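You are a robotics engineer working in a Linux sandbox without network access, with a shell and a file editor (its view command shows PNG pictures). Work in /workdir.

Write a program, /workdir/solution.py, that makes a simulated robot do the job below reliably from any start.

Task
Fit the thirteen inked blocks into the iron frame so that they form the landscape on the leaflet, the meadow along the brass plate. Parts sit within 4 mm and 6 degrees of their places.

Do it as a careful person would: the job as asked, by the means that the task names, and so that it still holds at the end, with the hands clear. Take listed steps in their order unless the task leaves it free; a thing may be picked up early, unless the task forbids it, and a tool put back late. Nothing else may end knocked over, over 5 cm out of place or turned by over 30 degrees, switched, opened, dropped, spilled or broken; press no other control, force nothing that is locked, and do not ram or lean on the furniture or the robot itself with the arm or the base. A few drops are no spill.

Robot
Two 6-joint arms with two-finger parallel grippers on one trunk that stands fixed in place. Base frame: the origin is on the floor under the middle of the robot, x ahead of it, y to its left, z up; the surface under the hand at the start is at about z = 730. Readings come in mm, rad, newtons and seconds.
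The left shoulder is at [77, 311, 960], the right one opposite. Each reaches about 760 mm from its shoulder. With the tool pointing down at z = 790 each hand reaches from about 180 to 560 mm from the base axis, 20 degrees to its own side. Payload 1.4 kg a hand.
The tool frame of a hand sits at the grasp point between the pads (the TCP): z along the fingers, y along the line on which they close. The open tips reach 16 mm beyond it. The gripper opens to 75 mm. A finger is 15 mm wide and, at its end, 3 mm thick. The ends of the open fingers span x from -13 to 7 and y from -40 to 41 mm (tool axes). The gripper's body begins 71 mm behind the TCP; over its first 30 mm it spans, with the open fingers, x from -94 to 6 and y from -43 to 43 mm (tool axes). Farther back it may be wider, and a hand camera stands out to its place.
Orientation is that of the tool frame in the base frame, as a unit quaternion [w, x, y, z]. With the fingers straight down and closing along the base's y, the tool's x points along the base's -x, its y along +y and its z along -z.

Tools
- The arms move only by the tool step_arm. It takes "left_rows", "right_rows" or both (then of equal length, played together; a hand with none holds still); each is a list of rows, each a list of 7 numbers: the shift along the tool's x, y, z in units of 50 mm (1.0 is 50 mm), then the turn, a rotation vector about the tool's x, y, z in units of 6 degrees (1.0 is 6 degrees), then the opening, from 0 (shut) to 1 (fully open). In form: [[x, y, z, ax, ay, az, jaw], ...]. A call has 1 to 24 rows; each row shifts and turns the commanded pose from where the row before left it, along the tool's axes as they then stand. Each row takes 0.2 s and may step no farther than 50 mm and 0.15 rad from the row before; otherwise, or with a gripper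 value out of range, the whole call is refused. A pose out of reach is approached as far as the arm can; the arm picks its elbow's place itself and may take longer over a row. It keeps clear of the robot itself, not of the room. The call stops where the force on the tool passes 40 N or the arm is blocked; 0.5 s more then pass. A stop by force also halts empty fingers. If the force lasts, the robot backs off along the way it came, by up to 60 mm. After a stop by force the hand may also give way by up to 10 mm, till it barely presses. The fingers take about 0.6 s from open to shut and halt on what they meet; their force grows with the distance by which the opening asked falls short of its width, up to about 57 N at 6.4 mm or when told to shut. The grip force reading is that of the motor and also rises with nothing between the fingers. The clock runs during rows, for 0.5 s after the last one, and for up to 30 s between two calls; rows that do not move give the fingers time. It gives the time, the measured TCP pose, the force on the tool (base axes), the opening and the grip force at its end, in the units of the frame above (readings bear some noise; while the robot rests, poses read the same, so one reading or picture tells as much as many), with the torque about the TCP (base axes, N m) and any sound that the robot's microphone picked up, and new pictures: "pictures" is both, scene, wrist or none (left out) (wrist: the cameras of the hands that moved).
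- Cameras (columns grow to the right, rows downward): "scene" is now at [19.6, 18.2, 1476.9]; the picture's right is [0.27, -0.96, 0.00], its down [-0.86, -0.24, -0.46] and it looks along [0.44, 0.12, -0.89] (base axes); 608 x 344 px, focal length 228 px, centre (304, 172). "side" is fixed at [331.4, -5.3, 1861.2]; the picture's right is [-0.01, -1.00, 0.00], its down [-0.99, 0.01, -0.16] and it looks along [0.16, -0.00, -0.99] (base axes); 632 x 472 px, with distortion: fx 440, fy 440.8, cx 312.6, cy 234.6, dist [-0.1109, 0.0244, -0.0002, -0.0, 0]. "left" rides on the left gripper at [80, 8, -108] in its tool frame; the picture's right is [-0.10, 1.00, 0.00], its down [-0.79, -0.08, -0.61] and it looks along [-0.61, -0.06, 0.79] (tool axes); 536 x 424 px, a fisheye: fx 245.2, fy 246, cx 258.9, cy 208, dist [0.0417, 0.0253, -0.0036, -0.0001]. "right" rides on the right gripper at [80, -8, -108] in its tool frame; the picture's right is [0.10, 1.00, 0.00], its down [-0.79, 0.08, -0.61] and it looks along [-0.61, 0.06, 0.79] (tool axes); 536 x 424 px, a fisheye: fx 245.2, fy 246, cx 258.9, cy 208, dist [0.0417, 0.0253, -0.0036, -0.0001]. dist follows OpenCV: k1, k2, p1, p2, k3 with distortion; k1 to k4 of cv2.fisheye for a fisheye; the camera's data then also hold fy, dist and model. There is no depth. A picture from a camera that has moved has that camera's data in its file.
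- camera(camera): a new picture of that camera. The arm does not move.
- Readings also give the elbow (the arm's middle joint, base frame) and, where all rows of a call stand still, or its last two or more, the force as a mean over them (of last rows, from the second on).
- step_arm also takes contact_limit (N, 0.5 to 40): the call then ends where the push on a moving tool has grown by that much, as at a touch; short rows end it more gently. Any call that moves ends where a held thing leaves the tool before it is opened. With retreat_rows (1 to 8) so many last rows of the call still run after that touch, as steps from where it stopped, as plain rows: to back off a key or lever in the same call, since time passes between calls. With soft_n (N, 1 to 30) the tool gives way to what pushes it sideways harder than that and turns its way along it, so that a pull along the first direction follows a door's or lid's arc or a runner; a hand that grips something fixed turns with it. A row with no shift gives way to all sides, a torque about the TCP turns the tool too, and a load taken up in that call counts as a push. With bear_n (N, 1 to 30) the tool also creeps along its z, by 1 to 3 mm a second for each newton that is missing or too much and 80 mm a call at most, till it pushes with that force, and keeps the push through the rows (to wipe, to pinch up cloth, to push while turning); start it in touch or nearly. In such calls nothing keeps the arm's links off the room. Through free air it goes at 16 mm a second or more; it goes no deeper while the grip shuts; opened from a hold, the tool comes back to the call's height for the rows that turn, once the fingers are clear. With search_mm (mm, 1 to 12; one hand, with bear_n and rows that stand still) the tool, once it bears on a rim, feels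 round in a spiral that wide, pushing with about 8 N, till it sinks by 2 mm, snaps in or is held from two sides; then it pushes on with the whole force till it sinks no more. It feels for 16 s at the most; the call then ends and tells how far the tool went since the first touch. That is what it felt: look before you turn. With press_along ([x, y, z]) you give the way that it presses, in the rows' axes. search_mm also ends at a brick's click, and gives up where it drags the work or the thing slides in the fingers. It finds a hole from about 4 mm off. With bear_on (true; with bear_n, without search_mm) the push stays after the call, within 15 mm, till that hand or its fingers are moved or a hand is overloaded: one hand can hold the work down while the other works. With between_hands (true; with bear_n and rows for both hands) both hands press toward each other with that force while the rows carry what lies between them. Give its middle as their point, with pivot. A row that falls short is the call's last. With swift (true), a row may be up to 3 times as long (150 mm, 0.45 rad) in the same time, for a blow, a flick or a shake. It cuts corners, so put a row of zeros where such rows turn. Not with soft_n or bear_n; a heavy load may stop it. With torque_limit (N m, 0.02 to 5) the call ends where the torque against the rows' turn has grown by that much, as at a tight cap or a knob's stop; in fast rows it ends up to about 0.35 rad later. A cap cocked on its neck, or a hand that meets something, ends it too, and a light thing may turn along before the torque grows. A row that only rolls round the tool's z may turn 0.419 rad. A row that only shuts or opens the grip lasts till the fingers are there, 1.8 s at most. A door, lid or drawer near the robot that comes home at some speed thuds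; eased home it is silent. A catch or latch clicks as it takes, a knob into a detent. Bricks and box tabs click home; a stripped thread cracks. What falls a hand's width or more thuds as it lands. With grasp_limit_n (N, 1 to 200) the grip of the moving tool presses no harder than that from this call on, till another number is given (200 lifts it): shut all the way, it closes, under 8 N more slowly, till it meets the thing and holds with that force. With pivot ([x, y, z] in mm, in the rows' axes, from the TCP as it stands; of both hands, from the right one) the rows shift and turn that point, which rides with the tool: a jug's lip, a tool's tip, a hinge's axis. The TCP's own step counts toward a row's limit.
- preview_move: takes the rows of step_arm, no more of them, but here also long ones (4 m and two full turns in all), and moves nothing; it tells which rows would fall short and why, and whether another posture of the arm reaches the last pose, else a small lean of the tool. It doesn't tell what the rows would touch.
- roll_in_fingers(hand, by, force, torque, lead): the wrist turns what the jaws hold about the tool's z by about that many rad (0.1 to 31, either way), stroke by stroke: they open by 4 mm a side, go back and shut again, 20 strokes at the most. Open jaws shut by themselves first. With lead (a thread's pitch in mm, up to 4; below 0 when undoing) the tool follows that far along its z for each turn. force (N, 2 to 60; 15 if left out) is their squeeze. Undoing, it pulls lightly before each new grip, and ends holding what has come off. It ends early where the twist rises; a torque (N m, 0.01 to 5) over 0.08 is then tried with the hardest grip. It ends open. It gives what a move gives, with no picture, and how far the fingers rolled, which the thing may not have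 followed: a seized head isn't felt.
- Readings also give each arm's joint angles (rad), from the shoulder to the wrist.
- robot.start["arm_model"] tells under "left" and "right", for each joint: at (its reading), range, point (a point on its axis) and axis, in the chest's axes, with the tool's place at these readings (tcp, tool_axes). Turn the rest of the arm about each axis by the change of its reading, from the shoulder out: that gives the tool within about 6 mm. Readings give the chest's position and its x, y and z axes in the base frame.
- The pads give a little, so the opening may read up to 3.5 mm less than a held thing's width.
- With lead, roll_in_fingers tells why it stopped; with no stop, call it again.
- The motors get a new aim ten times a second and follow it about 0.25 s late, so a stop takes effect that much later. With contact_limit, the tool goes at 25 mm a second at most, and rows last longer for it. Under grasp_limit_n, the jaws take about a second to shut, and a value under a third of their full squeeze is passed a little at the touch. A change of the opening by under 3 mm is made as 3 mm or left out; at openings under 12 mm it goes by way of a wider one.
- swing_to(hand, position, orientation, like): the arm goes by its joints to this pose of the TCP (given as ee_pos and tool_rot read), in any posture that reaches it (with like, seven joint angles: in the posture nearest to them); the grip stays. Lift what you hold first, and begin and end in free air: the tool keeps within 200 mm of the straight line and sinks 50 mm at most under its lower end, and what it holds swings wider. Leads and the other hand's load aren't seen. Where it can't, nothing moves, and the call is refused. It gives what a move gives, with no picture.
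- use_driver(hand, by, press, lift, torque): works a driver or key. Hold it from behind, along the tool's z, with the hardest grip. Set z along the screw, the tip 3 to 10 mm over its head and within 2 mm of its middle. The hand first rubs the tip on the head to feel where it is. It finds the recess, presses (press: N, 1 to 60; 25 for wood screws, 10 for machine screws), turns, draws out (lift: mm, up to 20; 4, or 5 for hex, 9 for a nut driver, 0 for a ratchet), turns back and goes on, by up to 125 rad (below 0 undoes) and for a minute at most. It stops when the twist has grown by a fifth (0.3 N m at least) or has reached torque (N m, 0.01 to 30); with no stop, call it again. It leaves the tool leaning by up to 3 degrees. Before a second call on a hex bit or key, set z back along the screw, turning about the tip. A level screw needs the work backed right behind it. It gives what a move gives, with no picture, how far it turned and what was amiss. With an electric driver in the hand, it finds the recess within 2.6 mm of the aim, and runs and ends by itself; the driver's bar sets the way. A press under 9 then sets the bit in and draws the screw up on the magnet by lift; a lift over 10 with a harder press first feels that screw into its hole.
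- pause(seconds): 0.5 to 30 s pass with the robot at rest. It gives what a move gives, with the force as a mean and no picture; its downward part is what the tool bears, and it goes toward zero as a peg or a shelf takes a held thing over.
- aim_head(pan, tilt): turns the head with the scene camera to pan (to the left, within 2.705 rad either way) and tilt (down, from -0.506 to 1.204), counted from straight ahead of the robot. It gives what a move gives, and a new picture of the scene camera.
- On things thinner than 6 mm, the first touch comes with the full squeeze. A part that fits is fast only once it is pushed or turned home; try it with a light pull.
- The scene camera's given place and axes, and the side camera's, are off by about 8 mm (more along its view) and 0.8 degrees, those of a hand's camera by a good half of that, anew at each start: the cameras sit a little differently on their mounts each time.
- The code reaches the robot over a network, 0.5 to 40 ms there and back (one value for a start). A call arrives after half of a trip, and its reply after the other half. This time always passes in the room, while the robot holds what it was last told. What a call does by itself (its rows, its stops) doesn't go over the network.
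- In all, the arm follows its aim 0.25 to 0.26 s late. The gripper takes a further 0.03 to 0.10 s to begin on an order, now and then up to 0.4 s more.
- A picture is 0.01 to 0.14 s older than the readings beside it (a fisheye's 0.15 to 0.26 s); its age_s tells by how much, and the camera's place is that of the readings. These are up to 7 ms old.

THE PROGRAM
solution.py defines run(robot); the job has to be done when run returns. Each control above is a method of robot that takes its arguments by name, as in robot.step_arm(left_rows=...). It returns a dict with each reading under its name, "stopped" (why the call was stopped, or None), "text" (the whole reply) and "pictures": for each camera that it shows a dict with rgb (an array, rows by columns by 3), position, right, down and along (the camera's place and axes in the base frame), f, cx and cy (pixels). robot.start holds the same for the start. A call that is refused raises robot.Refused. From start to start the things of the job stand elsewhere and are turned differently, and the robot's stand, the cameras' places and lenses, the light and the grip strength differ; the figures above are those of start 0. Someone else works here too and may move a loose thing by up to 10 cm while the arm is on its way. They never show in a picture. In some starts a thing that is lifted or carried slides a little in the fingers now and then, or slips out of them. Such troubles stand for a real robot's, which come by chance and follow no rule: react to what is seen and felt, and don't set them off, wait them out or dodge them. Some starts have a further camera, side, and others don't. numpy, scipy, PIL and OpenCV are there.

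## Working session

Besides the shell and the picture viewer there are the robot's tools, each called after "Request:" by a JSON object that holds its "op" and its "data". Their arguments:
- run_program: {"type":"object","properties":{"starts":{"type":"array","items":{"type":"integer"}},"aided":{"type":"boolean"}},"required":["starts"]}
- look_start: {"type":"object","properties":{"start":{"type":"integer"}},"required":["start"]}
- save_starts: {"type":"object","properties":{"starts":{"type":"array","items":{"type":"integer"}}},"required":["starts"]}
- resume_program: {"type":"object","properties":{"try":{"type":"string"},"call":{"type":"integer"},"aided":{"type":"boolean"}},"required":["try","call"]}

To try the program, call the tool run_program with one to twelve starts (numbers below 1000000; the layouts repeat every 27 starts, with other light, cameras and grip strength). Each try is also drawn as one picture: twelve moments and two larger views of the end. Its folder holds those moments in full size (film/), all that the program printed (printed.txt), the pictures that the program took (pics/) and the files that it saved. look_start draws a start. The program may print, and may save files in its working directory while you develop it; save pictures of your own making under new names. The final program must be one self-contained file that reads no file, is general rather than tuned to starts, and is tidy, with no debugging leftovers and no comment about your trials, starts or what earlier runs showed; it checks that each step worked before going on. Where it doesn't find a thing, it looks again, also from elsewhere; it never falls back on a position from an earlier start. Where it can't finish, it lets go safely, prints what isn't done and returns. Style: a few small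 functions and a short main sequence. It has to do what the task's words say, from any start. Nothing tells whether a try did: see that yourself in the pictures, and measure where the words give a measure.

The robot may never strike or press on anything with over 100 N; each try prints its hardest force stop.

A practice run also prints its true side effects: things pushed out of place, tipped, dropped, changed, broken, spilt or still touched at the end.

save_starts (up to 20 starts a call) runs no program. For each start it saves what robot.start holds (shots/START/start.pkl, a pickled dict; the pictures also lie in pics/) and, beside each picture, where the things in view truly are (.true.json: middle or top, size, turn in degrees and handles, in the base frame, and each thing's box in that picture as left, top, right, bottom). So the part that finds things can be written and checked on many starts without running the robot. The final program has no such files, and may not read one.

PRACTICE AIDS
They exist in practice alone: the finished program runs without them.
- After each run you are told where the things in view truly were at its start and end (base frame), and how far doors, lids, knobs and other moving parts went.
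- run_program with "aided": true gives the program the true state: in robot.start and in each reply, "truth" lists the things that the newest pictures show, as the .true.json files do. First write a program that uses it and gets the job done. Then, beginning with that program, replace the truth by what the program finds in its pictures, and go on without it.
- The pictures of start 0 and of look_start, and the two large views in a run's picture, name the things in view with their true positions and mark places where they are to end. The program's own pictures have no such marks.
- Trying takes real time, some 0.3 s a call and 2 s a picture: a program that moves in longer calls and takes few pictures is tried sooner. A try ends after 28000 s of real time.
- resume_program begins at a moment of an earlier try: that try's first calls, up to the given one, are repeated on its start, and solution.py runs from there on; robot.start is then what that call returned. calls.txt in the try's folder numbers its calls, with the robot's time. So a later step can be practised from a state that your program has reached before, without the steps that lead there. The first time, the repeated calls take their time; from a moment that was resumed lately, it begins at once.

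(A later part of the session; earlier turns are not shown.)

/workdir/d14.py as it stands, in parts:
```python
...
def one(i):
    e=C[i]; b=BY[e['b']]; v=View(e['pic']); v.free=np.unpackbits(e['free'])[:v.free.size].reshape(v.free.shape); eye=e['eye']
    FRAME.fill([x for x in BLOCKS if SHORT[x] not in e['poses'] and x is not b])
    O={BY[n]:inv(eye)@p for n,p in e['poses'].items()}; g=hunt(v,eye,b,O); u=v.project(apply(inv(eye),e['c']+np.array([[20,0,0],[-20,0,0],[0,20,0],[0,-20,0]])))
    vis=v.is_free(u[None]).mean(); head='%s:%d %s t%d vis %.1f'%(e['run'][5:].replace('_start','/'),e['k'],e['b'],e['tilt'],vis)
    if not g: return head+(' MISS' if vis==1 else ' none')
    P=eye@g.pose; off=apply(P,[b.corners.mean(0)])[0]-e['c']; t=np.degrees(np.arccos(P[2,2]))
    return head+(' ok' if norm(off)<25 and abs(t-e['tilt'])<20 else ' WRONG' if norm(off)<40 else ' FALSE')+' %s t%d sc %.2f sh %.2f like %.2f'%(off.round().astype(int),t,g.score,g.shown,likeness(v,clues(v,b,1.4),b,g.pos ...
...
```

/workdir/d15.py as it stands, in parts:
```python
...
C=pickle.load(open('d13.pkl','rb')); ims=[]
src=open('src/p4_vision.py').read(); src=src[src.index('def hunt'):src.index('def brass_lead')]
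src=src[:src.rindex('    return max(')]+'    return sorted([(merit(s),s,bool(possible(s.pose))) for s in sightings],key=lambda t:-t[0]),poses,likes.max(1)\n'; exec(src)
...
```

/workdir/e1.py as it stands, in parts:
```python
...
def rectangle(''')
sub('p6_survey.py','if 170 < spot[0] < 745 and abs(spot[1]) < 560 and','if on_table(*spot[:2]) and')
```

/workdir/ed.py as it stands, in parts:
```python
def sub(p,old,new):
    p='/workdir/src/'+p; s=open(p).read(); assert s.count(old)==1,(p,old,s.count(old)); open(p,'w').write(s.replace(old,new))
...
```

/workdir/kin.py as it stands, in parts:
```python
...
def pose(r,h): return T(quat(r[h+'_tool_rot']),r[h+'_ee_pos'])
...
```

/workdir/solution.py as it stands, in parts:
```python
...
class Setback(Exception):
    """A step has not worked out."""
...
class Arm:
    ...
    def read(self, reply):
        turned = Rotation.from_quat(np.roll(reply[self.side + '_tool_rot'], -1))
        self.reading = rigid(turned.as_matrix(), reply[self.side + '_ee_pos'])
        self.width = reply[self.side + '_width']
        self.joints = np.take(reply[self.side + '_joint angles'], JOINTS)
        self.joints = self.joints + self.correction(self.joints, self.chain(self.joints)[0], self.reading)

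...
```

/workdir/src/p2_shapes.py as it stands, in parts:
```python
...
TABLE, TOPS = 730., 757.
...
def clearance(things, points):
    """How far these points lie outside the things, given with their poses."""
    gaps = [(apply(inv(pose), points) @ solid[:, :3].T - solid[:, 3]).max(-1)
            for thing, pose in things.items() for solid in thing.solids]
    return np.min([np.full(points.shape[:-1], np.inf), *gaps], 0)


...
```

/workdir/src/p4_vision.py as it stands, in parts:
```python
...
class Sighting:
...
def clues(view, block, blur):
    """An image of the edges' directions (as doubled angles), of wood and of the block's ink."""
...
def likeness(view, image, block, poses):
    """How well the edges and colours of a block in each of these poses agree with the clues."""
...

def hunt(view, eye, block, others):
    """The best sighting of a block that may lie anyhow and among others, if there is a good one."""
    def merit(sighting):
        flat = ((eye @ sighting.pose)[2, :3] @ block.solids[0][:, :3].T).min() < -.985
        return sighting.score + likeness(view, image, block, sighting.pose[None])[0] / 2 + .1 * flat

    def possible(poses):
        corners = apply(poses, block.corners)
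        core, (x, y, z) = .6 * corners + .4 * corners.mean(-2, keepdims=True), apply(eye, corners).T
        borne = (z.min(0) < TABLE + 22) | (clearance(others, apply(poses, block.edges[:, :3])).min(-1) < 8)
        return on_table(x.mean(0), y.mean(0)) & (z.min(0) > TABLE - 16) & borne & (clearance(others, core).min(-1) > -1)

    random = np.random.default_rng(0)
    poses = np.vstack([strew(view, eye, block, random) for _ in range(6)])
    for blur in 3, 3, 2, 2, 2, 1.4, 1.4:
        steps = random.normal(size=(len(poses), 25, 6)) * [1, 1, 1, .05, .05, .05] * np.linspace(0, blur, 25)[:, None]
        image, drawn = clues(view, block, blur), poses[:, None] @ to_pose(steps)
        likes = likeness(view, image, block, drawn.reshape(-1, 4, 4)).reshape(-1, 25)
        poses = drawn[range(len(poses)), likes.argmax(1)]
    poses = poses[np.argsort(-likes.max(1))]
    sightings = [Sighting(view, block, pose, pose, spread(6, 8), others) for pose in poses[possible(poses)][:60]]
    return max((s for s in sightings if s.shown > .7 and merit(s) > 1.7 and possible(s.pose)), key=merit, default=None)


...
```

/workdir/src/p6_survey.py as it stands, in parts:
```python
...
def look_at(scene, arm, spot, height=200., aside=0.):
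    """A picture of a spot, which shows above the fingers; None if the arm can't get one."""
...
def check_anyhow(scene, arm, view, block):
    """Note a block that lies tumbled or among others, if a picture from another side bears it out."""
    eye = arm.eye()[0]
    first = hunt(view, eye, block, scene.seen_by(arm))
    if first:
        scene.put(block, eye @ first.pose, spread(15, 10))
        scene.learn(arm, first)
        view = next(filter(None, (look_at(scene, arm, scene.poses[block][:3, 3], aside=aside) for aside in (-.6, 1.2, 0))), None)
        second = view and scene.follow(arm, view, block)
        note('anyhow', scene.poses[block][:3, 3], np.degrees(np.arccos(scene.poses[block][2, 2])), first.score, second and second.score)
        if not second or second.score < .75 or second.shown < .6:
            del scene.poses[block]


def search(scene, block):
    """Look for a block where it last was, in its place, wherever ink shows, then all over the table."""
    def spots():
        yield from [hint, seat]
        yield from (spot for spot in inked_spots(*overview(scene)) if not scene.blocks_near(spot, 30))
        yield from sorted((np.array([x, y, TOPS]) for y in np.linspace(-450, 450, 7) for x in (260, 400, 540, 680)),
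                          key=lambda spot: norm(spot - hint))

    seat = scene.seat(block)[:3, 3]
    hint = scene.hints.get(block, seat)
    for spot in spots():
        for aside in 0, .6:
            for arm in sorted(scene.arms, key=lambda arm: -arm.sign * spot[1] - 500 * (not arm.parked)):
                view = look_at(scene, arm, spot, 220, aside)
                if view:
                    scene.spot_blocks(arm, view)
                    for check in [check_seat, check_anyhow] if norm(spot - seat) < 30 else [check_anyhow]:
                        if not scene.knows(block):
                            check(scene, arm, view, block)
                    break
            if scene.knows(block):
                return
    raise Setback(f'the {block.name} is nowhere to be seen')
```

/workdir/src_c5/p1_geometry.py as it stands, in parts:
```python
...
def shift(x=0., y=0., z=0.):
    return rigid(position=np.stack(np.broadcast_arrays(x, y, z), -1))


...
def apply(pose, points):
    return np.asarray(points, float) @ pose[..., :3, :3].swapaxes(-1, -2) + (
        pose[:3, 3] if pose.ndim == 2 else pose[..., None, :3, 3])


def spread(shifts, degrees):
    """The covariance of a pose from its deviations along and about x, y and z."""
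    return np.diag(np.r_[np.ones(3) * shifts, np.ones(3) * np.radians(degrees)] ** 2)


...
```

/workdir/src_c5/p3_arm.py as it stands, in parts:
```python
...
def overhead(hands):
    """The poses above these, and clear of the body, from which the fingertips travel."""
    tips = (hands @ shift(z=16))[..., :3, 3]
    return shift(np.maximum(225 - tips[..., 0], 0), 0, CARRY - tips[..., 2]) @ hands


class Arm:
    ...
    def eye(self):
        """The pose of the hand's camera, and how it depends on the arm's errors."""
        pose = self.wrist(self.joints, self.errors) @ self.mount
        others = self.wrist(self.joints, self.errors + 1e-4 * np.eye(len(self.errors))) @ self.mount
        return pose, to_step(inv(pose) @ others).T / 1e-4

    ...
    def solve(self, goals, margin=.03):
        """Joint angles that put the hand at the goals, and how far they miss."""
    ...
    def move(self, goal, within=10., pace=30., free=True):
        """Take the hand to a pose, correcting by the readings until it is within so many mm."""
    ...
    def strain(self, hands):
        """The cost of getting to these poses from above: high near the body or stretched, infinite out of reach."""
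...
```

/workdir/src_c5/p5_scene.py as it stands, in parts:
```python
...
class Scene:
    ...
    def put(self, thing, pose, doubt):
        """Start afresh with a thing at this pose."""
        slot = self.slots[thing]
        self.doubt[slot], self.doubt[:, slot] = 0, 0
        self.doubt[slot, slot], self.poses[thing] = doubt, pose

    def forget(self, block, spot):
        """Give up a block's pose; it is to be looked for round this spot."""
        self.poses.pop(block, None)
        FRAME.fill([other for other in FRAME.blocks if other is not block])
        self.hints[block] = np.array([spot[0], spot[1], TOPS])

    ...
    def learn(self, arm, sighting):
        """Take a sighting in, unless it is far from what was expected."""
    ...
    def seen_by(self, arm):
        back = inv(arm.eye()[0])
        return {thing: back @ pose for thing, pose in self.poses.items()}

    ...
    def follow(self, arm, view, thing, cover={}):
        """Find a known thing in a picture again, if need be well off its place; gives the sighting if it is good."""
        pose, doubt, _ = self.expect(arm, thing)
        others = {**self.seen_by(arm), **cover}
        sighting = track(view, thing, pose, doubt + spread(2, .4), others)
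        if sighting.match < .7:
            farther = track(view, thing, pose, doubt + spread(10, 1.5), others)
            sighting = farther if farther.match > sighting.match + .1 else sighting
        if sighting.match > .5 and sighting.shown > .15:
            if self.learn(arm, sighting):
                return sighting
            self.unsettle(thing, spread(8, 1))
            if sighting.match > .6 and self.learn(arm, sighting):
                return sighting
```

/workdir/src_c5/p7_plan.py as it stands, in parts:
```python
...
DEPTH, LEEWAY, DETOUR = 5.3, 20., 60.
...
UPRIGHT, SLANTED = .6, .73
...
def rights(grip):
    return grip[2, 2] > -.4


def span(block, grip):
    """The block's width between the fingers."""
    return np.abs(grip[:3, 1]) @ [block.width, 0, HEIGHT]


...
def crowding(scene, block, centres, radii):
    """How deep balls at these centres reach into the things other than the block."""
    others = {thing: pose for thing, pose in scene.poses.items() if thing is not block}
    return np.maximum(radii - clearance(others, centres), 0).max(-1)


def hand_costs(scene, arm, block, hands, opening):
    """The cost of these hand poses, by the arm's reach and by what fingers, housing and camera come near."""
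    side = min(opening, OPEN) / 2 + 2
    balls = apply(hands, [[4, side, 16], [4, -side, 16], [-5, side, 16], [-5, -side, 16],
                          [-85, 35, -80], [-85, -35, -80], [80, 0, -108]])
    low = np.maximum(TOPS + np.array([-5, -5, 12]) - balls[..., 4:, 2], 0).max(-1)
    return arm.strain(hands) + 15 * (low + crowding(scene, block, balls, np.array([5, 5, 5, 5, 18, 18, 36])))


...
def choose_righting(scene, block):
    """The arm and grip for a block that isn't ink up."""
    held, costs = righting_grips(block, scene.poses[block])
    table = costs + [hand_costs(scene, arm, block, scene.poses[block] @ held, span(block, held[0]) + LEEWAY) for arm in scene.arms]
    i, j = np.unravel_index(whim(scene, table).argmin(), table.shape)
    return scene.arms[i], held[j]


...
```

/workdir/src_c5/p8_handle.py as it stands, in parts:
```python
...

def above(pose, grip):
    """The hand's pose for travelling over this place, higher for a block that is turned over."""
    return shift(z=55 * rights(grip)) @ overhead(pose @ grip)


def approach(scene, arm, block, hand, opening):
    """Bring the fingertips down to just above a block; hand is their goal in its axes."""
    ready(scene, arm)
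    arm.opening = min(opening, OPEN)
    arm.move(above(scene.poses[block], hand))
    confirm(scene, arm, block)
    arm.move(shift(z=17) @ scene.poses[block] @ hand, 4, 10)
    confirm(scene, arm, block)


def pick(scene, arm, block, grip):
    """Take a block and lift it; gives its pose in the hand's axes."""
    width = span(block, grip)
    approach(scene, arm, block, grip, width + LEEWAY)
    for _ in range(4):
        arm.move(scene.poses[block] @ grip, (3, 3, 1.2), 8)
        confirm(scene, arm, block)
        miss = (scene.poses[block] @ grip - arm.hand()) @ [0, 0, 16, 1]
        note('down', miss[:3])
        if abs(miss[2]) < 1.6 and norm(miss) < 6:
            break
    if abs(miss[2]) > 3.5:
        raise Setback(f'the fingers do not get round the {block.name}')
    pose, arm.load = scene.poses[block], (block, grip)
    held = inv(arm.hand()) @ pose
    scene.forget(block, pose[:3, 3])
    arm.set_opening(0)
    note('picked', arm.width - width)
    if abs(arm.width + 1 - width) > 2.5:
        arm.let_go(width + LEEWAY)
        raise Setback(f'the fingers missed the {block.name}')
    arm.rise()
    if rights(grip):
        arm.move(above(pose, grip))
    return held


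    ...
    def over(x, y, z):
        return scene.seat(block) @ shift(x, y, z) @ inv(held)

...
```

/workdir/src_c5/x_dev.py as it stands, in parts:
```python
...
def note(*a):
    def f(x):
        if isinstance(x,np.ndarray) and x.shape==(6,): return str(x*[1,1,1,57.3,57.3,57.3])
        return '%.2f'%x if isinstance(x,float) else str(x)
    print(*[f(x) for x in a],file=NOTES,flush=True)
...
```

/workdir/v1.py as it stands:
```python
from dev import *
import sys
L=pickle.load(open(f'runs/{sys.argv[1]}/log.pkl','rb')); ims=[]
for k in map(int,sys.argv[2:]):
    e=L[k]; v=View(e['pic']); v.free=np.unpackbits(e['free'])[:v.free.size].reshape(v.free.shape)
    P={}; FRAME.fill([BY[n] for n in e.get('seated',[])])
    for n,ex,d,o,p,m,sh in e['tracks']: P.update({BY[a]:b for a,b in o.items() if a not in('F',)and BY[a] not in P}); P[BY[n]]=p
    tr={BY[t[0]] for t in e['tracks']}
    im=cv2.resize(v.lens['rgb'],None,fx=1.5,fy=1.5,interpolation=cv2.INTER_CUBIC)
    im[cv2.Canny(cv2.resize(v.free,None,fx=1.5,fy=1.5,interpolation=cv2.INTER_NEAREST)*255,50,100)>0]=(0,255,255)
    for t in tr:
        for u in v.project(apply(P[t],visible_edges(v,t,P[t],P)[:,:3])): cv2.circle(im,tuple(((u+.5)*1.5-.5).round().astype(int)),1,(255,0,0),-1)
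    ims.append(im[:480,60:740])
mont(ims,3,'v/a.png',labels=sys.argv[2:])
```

View /workdir/v/a.png

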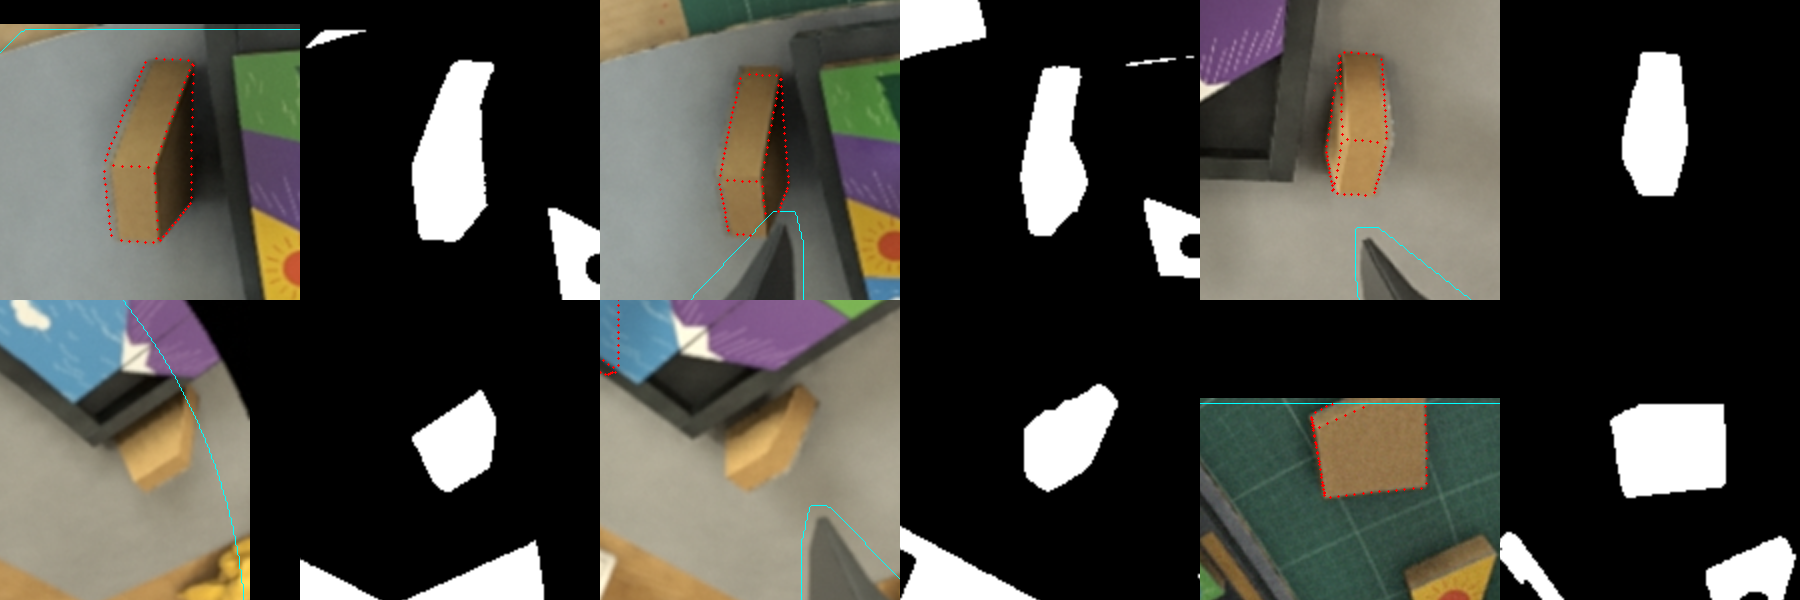

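```bash
cd /workdir && cat > e2.py <<'EOF'
from ed import *
f='p4_vision.py'
span(f,'def hunt(','    def possible(poses):','''def credit(view, eye, image, sighting):
    """How much speaks for a sighting: its edges, its colours, and that it lies flat. A true one has about 1.8."""
    flat = ((eye @ sighting.pose)[2, :3] @ sighting.thing.solids[0][:, :3].T).min() < -.985
    return sighting.score + likeness(view, image, sighting.thing, sighting.pose[None])[0] / 2 + .15 * flat


def hunt(view, eye, block, others):
    """The best sighting of a block that may lie anyhow and among others, and its credit."""
''')
sub(f,"    return max((s for s in sightings if s.shown > .7 and merit(s) > 1.7 and possible(s.pose)), key=merit, default=None)\n",
"""    return max(((s, credit(view, eye, image, s)) for s in sightings if s.shown > .7 and possible(s.pose)),
               key=lambda found: found[1], default=(None, 0))
""")
span('p6_survey.py','    first = hunt(','def search(','''    first, merit = hunt(view, eye, block, scene.seen_by(arm))
    if merit > 1.55:
        scene.put(block, eye @ first.pose, spread(15, 10))
        scene.learn(arm, first)
        spot = scene.poses[block][:3, 3]
        view = look_at(scene, arm, spot, aside=-.6) or look_at(scene, arm, spot, aside=1.2) or look_at(scene, arm, spot)
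        second = view and scene.follow(arm, view, block)
        note('anyhow', scene.poses[block][:3, 3], np.degrees(np.arccos(scene.poses[block][2, 2])), merit, second and credit(view, arm.eye()[0], clues(view, block, 1.4), second))
        if not second or second.shown < .6 or credit(view, arm.eye()[0], clues(view, block, 1.4), second) < 1.5:
            del scene.poses[block]


''')
sub('p7_plan.py',"return arm.strain(hands) + 15 * (low + crowding(scene, block, balls, np.array([5, 5, 5, 5, 18, 18, 36])))","return arm.strain(hands) + 15 * low + 25 * crowding(scene, block, balls, np.array([5, 5, 5, 5, 18, 18, 36]))")
EOF
python e2.py && ./build.sh && sed -i 's/g=hunt(v,eye,b,O);/g,m=hunt(v,eye,b,O);/; s/if not g: return/if m<1.5: return/; s/like %.2f.%(\(.*\),likeness.*$/cr %.2f'"'"'%(\1,m)/' d14.py && grep -n 'cr %' d14.py | cut -c1-250; export OMP_NUM_THREADS=1 OPENBLAS_NUM_THREADS=1; python d14.py; grep -E 'WRONG|FALSE' d14.txt | grep -v 018/; grep ' ok' d14.txt | awk '{print $NF}' | sort | head -12 | xargs
```

```text
12:    return head+(' ok' if norm(off)<25 and abs(t-e['tilt'])<20 else ' WRONG' if norm(off)<40 else ' FALSE')+' %s t%d sc %.2f sh %.2f cr %.2f'%(off.round().astype(int),t,g.score,g.shown,m)
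ok 85
none 34
MISS 9
WRONG 1
FALSE 30
019/101:169 S1 t90 vis 0.8 FALSE [-72 -41 -10] t88 sc 0.77 sh 1.61 cr 1.62
019/101:170 S1 t90 vis 1.0 WRONG [ 17  -8 -16] t89 sc 0.68 sh 0.90 cr 1.62
019/85:231 S0 t90 vis 0.0 FALSE [ -57 -217   25] t83 sc 0.81 sh 1.47 cr 1.61
019/85:232 S0 t90 vis 0.5 FALSE [ 181 -258  -18] t35 sc 0.85 sh 1.12 cr 1.65
019/85:233 S0 t90 vis 0.0 FALSE [ 176 -200  -15] t141 sc 0.82 sh 1.28 cr 1.66
019/85:240 S0 t90 vis 1.0 FALSE [ 149 -287   15] t43 sc 0.81 sh 1.45 cr 1.65
019/85:241 S0 t90 vis 0.0 FALSE [173 -38 -14] t44 sc 0.86 sh 0.97 cr 1.64
019/90:164 P1 t180 vis 0.2 FALSE [  89 -217    8] t77 sc 0.78 sh 1.38 cr 1.52
019/90:194 P1 t180 vis 0.0 FALSE [  94 -179   33] t96 sc 0.75 sh 1.18 cr 1.66
1.61 1.68 1.72 1.72 1.74 1.74 1.75 1.75 1.77 1.77 1.78 1.81
```

```bash
cd /workdir && cat > e3.py <<'EOF'
from ed import *
f='p4_vision.py'
span(f,'def credit(','def hunt(','''def flatness(block, poses):
    """The cosine of the angle by which a block in these poses is off lying on one of its faces."""
    return -(poses[..., 2, :3] @ block.solids[0][:, :3].T).min(-1)


def credit(view, eye, image, sighting):
    """How much speaks for a sighting: its edges, its colours, and that it lies flat. A true one has about 1.8."""
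    block, pose = sighting.thing, sighting.pose
    return sighting.score + likeness(view, image, block, pose[None])[0] / 2 + .15 * (flatness(block, eye @ pose) > .985)


''')
sub(f,"        borne = (z.min(0) < TABLE + 22) | (clearance(others, apply(poses, block.edges[:, :3])).min(-1) < 8)\n",
"""        borne = (z.min(0) < TABLE + 22) & (flatness(block, eye @ poses) > .94)
        borne |= clearance(others, apply(poses, block.edges[:, :3])).min(-1) < 8
""")
f='p8_handle.py'
span(f,'def above(','def approach(','''def hover(arm, pose, grip):
    """Go to travelling height over a place, and as much higher as the arm gets if the block is to be turned over."""
    hands = shift(z=np.array([55, 40, 25, 10, 0]) * rights(grip)) @ overhead(pose @ grip)
    arm.move(hands[np.maximum(arm.solve(hands)[1], 1).argmin()])


''')
sub(f,"arm.move(above(scene.poses[block], hand))","hover(arm, scene.poses[block], hand)")
sub(f,"        arm.move(above(pose, grip))\n    return held","        hover(arm, pose, grip)\n    return held")
sub(f,"        arm.move(above(pose, grip))\n        scene.spot","        hover(arm, pose, grip)\n        scene.spot")
EOF
python e3.py && grep -n "above(" src/p*.py; grep -E '^(FAULT|FOUND|LOST|RIGHT|aside|anyhow|SETBACK|RUB|DRAG)' runs/019_start85/notes.txt | cut -c1-130 | tail -36 | head -18;  grep -E '^(FAULT|FOUND|LOST|RIGHT|aside|anyhow|SETBACK|RUB|DRAG)' runs/019_start90/notes.txt | cut -c1-130 | tail -16
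```

```text
aside [ 295.    0.  752.] 0.00 0.00
FOUND S3 195 1 [308.0, -5.0, 741.0] 0
aside [ 519.8 -371.   757.1] 0.00 0.00
FAULT drop S0 5 6 225
SETBACK dropped on purpose
anyhow [ 515.9  126.7  750.6] 88.79 0.88 0.55
anyhow [ 521.9  126.8  739.8] 89.70 0.90 None
anyhow [ 701.4 -118.8  752.6] 36.45 0.91 0.69
anyhow [ 694.8 -106.1  758.7] 38.46 0.91 0.86
FOUND S0 239 14 [519.0, 135.0, 759.0] 90
DRAG sky block 1 right True 92.75 [ 694.8 -106.1  758.7] [-132.9  -44.     0. ]
SETBACK the sky block 1 is not where it was
anyhow [ 669.1 -182.7  788.7] 43.61 0.87 0.68
anyhow [ 704.9 -115.9  751. ] 36.38 0.92 0.68
anyhow [697.1 -48.2 725.7] 140.85 0.88 0.82
FOUND S0 251 11 [519.0, 135.0, 759.0] 90
RIGHT sky block 1 left [697.1 -48.2 725.7] 140.85 47.36
SETBACK the left arm does not reach far enough
FOUND P0 244 2 [289.0, 87.0, 741.0] 180
RIGHT mountain block 1 right [ 289.4   87.8  726.9] 178.27 43.88
SETBACK the mountain block 1 is not where it was
anyhow [ 260.4    3.   728.4] 172.52 0.95 0.79
FOUND P0 248 2 [259.0, 4.0, 741.0] 180
RIGHT mountain block 1 left [ 260.4    3.   728.4] 172.52 47.87
SETBACK the mountain block 1 is not where it was
anyhow [ 260.1    5.4  726.8] 174.77 0.86 0.68
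anyhow [ 260.4    4.8  726.2] 176.06 0.92 0.75
anyhow [370.8 -60.9 789.4] 86.38 0.91 0.70
anyhow [ 259.     3.4  723.9] 178.81 0.93 0.69
anyhow [378.4 -53.  773.3] 97.93 0.90 None
anyhow [374.2 -77.  744.1] 96.03 0.89 0.52
anyhow [ 255.1 -528.5  758.9] 83.85 0.86 None
anyhow [ 378.2 -525.9  763.7] 80.46 0.91 0.57
LOST P0 [259.0, 4.0, 741.0] 180
```

```bash
cd /workdir && grep -A12 'FOUND P0 244' runs/019_start90/notes.txt | cut -c1-120; grep -A7 'FOUND P0 248' runs/019_start90/notes.txt | cut -c1-120; grep -A6 'FOUND M1 69' runs/019_start94/notes.txt | cut -c1-120;  python v1.py 019_start90 244 245 246 248 249 250
```

```text
FOUND P0 244 2 [289.0, 87.0, 741.0] 180
RIGHT mountain block 1 right [ 289.4   87.8  726.9] 178.27 43.88
    track 244 P0 0.90 0.82 [-5.1 -0.   3.4  0.1 -0.2  0.2]
    track 245 P0 0.17 1.12 [-0.1  1.5 -0.4  0.1  0.3 -0.3]
    track 245 P0 0.37 1.08 [ 10.9 -13.2  -5.7  -4.3   3.6  -2.6]
SETBACK the mountain block 1 is not where it was
    track 247 P0 0.66 1.15 [-0.8 -1.   2.1 -1.4 -0.6  1.1]
    track 247 P0 0.81 1.14 [-1.5 -1.6  3.2 -1.7 -2.8  1.5]
anyhow [ 260.4    3.   728.4] 172.52 0.95 0.79
FOUND P0 248 2 [259.0, 4.0, 741.0] 180
RIGHT mountain block 1 left [ 260.4    3.   728.4] 172.52 47.87
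    track 248 P0 0.68 1.47 [ 0.3  0.7 -0.   0.5 -0.5 -1. ]
    track 248 P0 0.69 1.48 [ 0.1  1.3  0.8  1.  -1.  -1.5]
FOUND P0 248 2 [259.0, 4.0, 741.0] 180
RIGHT mountain block 1 left [ 260.4    3.   728.4] 172.52 47.87
    track 248 P0 0.68 1.47 [ 0.3  0.7 -0.   0.5 -0.5 -1. ]
    track 248 P0 0.69 1.48 [ 0.1  1.3  0.8  1.  -1.  -1.5]
    track 249 P0 0.44 1.11 [-0.2 -0.   1.2 -0.8  0.1 -0.1]
    track 249 P0 0.49 1.11 [-0.7  1.1  1.8 -1.  -2.2 -0.9]
SETBACK the mountain block 1 is not where it was
    track 251 P0 0.73 1.39 [ 3.3  2.8  3.8 -0.9  3.1  0.4]
FOUND M1 69 18 [299.0, 68.0, 741.0] 180
RIGHT meadow block 2 left [ 298.2   68.8  728.5] 169.69 39.98
    track 69 M1 0.53 1.41 [-1.2  1.8 -3.1 -0.7 -1.7 -0.2]
    track 69 M1 0.49 1.41 [-1.2 -1.3 -3.  -1.6 -1.9 -0.2]
    track 70 M1 0.32 1.16 [ 0.1 -0.5 -0.2 -0.4 -0.5  0.1]
    track 70 M1 0.48 1.15 [-0.5  0.6  0.1 -2.8 -3.4  0.6]
SETBACK the meadow block 2 is not where it was
```

View /workdir/v/a.png

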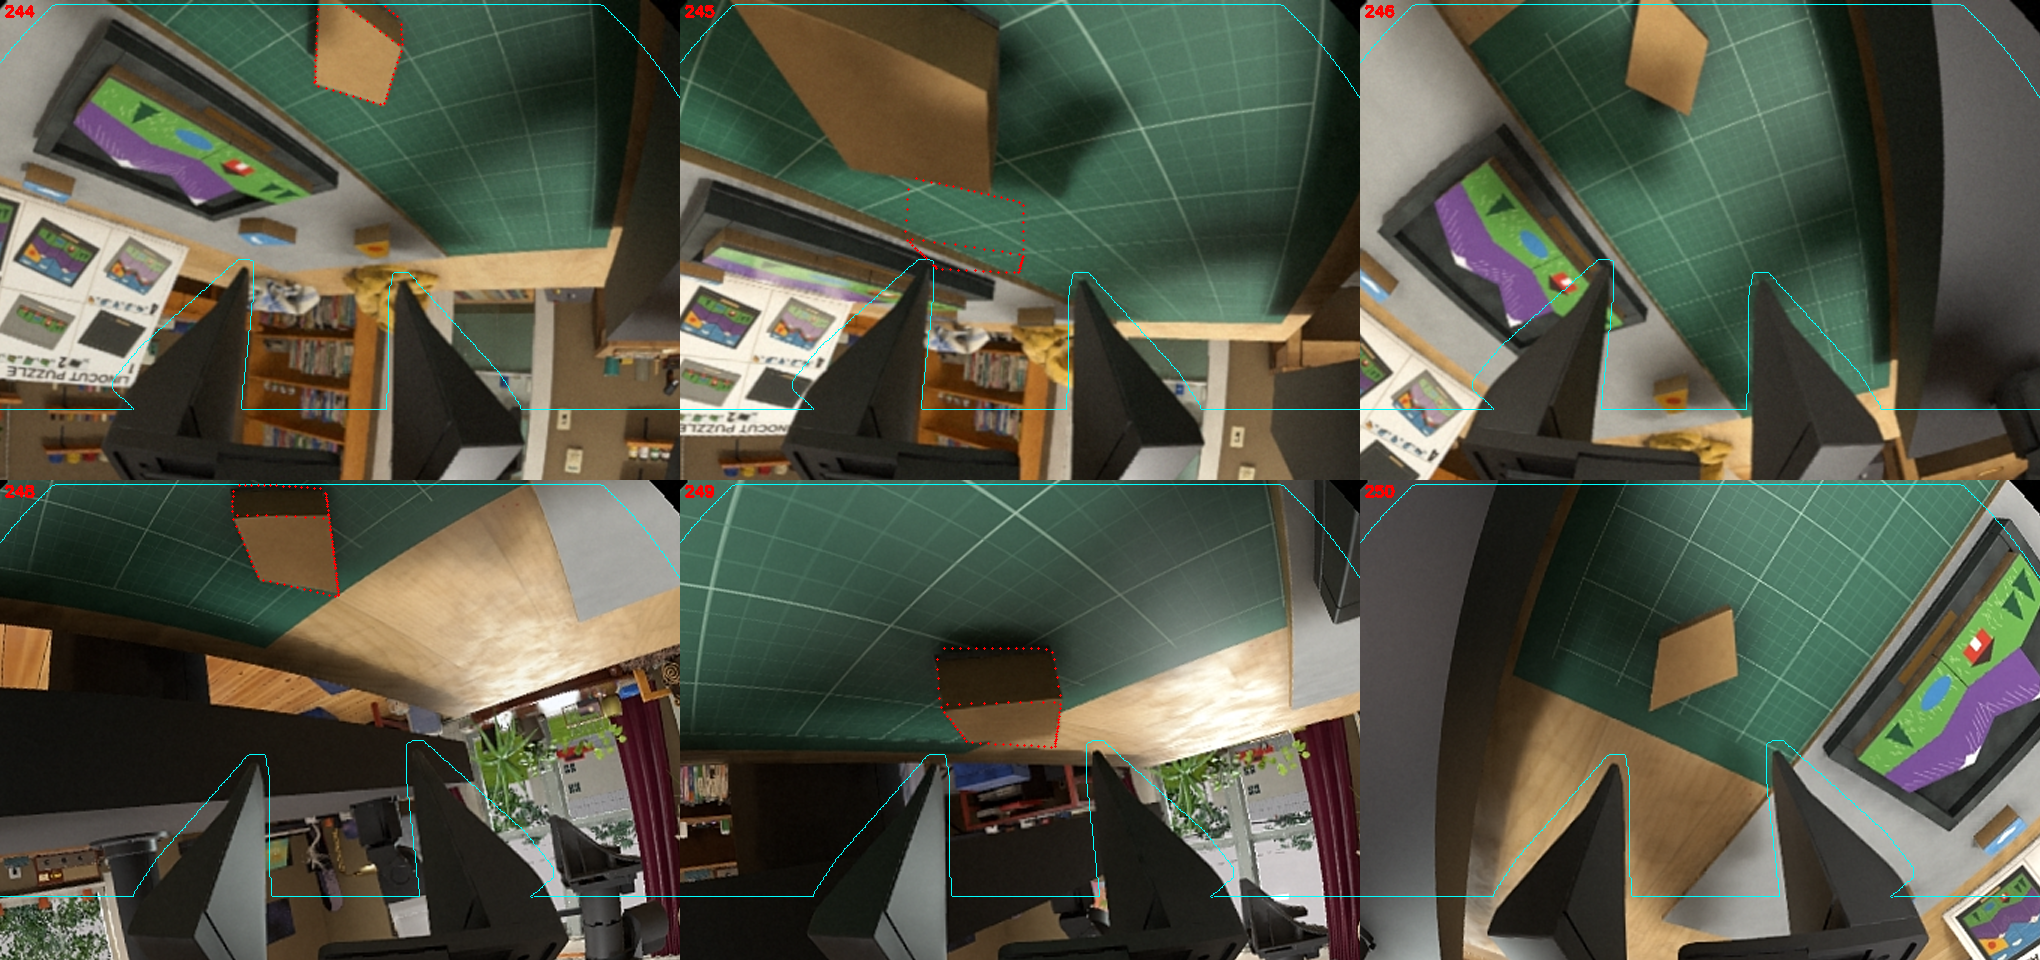

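```bash
cd /workdir && cat > e4.py <<'EOF'
from ed import *
sub('p5_scene.py',"        if sighting.match > .5 and sighting.shown > .15:","        if sighting.match > (.5 if self.poses[thing][2, 2] > UPRIGHT else .35) and sighting.shown > .15:")
sub('p7_plan.py','''    table = costs + [hand_costs(scene, arm, block, scene.poses[block] @ held, span(block, held[0]) + LEEWAY) for arm in scene.arms]
    i, j''','''    hands, opening = scene.poses[block] @ held, span(block, held[0]) + LEEWAY
    table = costs + [hand_costs(scene, arm, block, hands, opening) for arm in scene.arms]
    if np.isinf(table.min()):
        scene.forget(block, scene.poses[block][:3, 3])
        raise Setback(f'the {block.name} has tumbled out of reach')
    i, j''')
EOF
python e4.py && ./build.sh x_dev.py x_fault.py && python -c "import ast;ast.parse(open('solution.py').read())"
```

```text
(no output)
```

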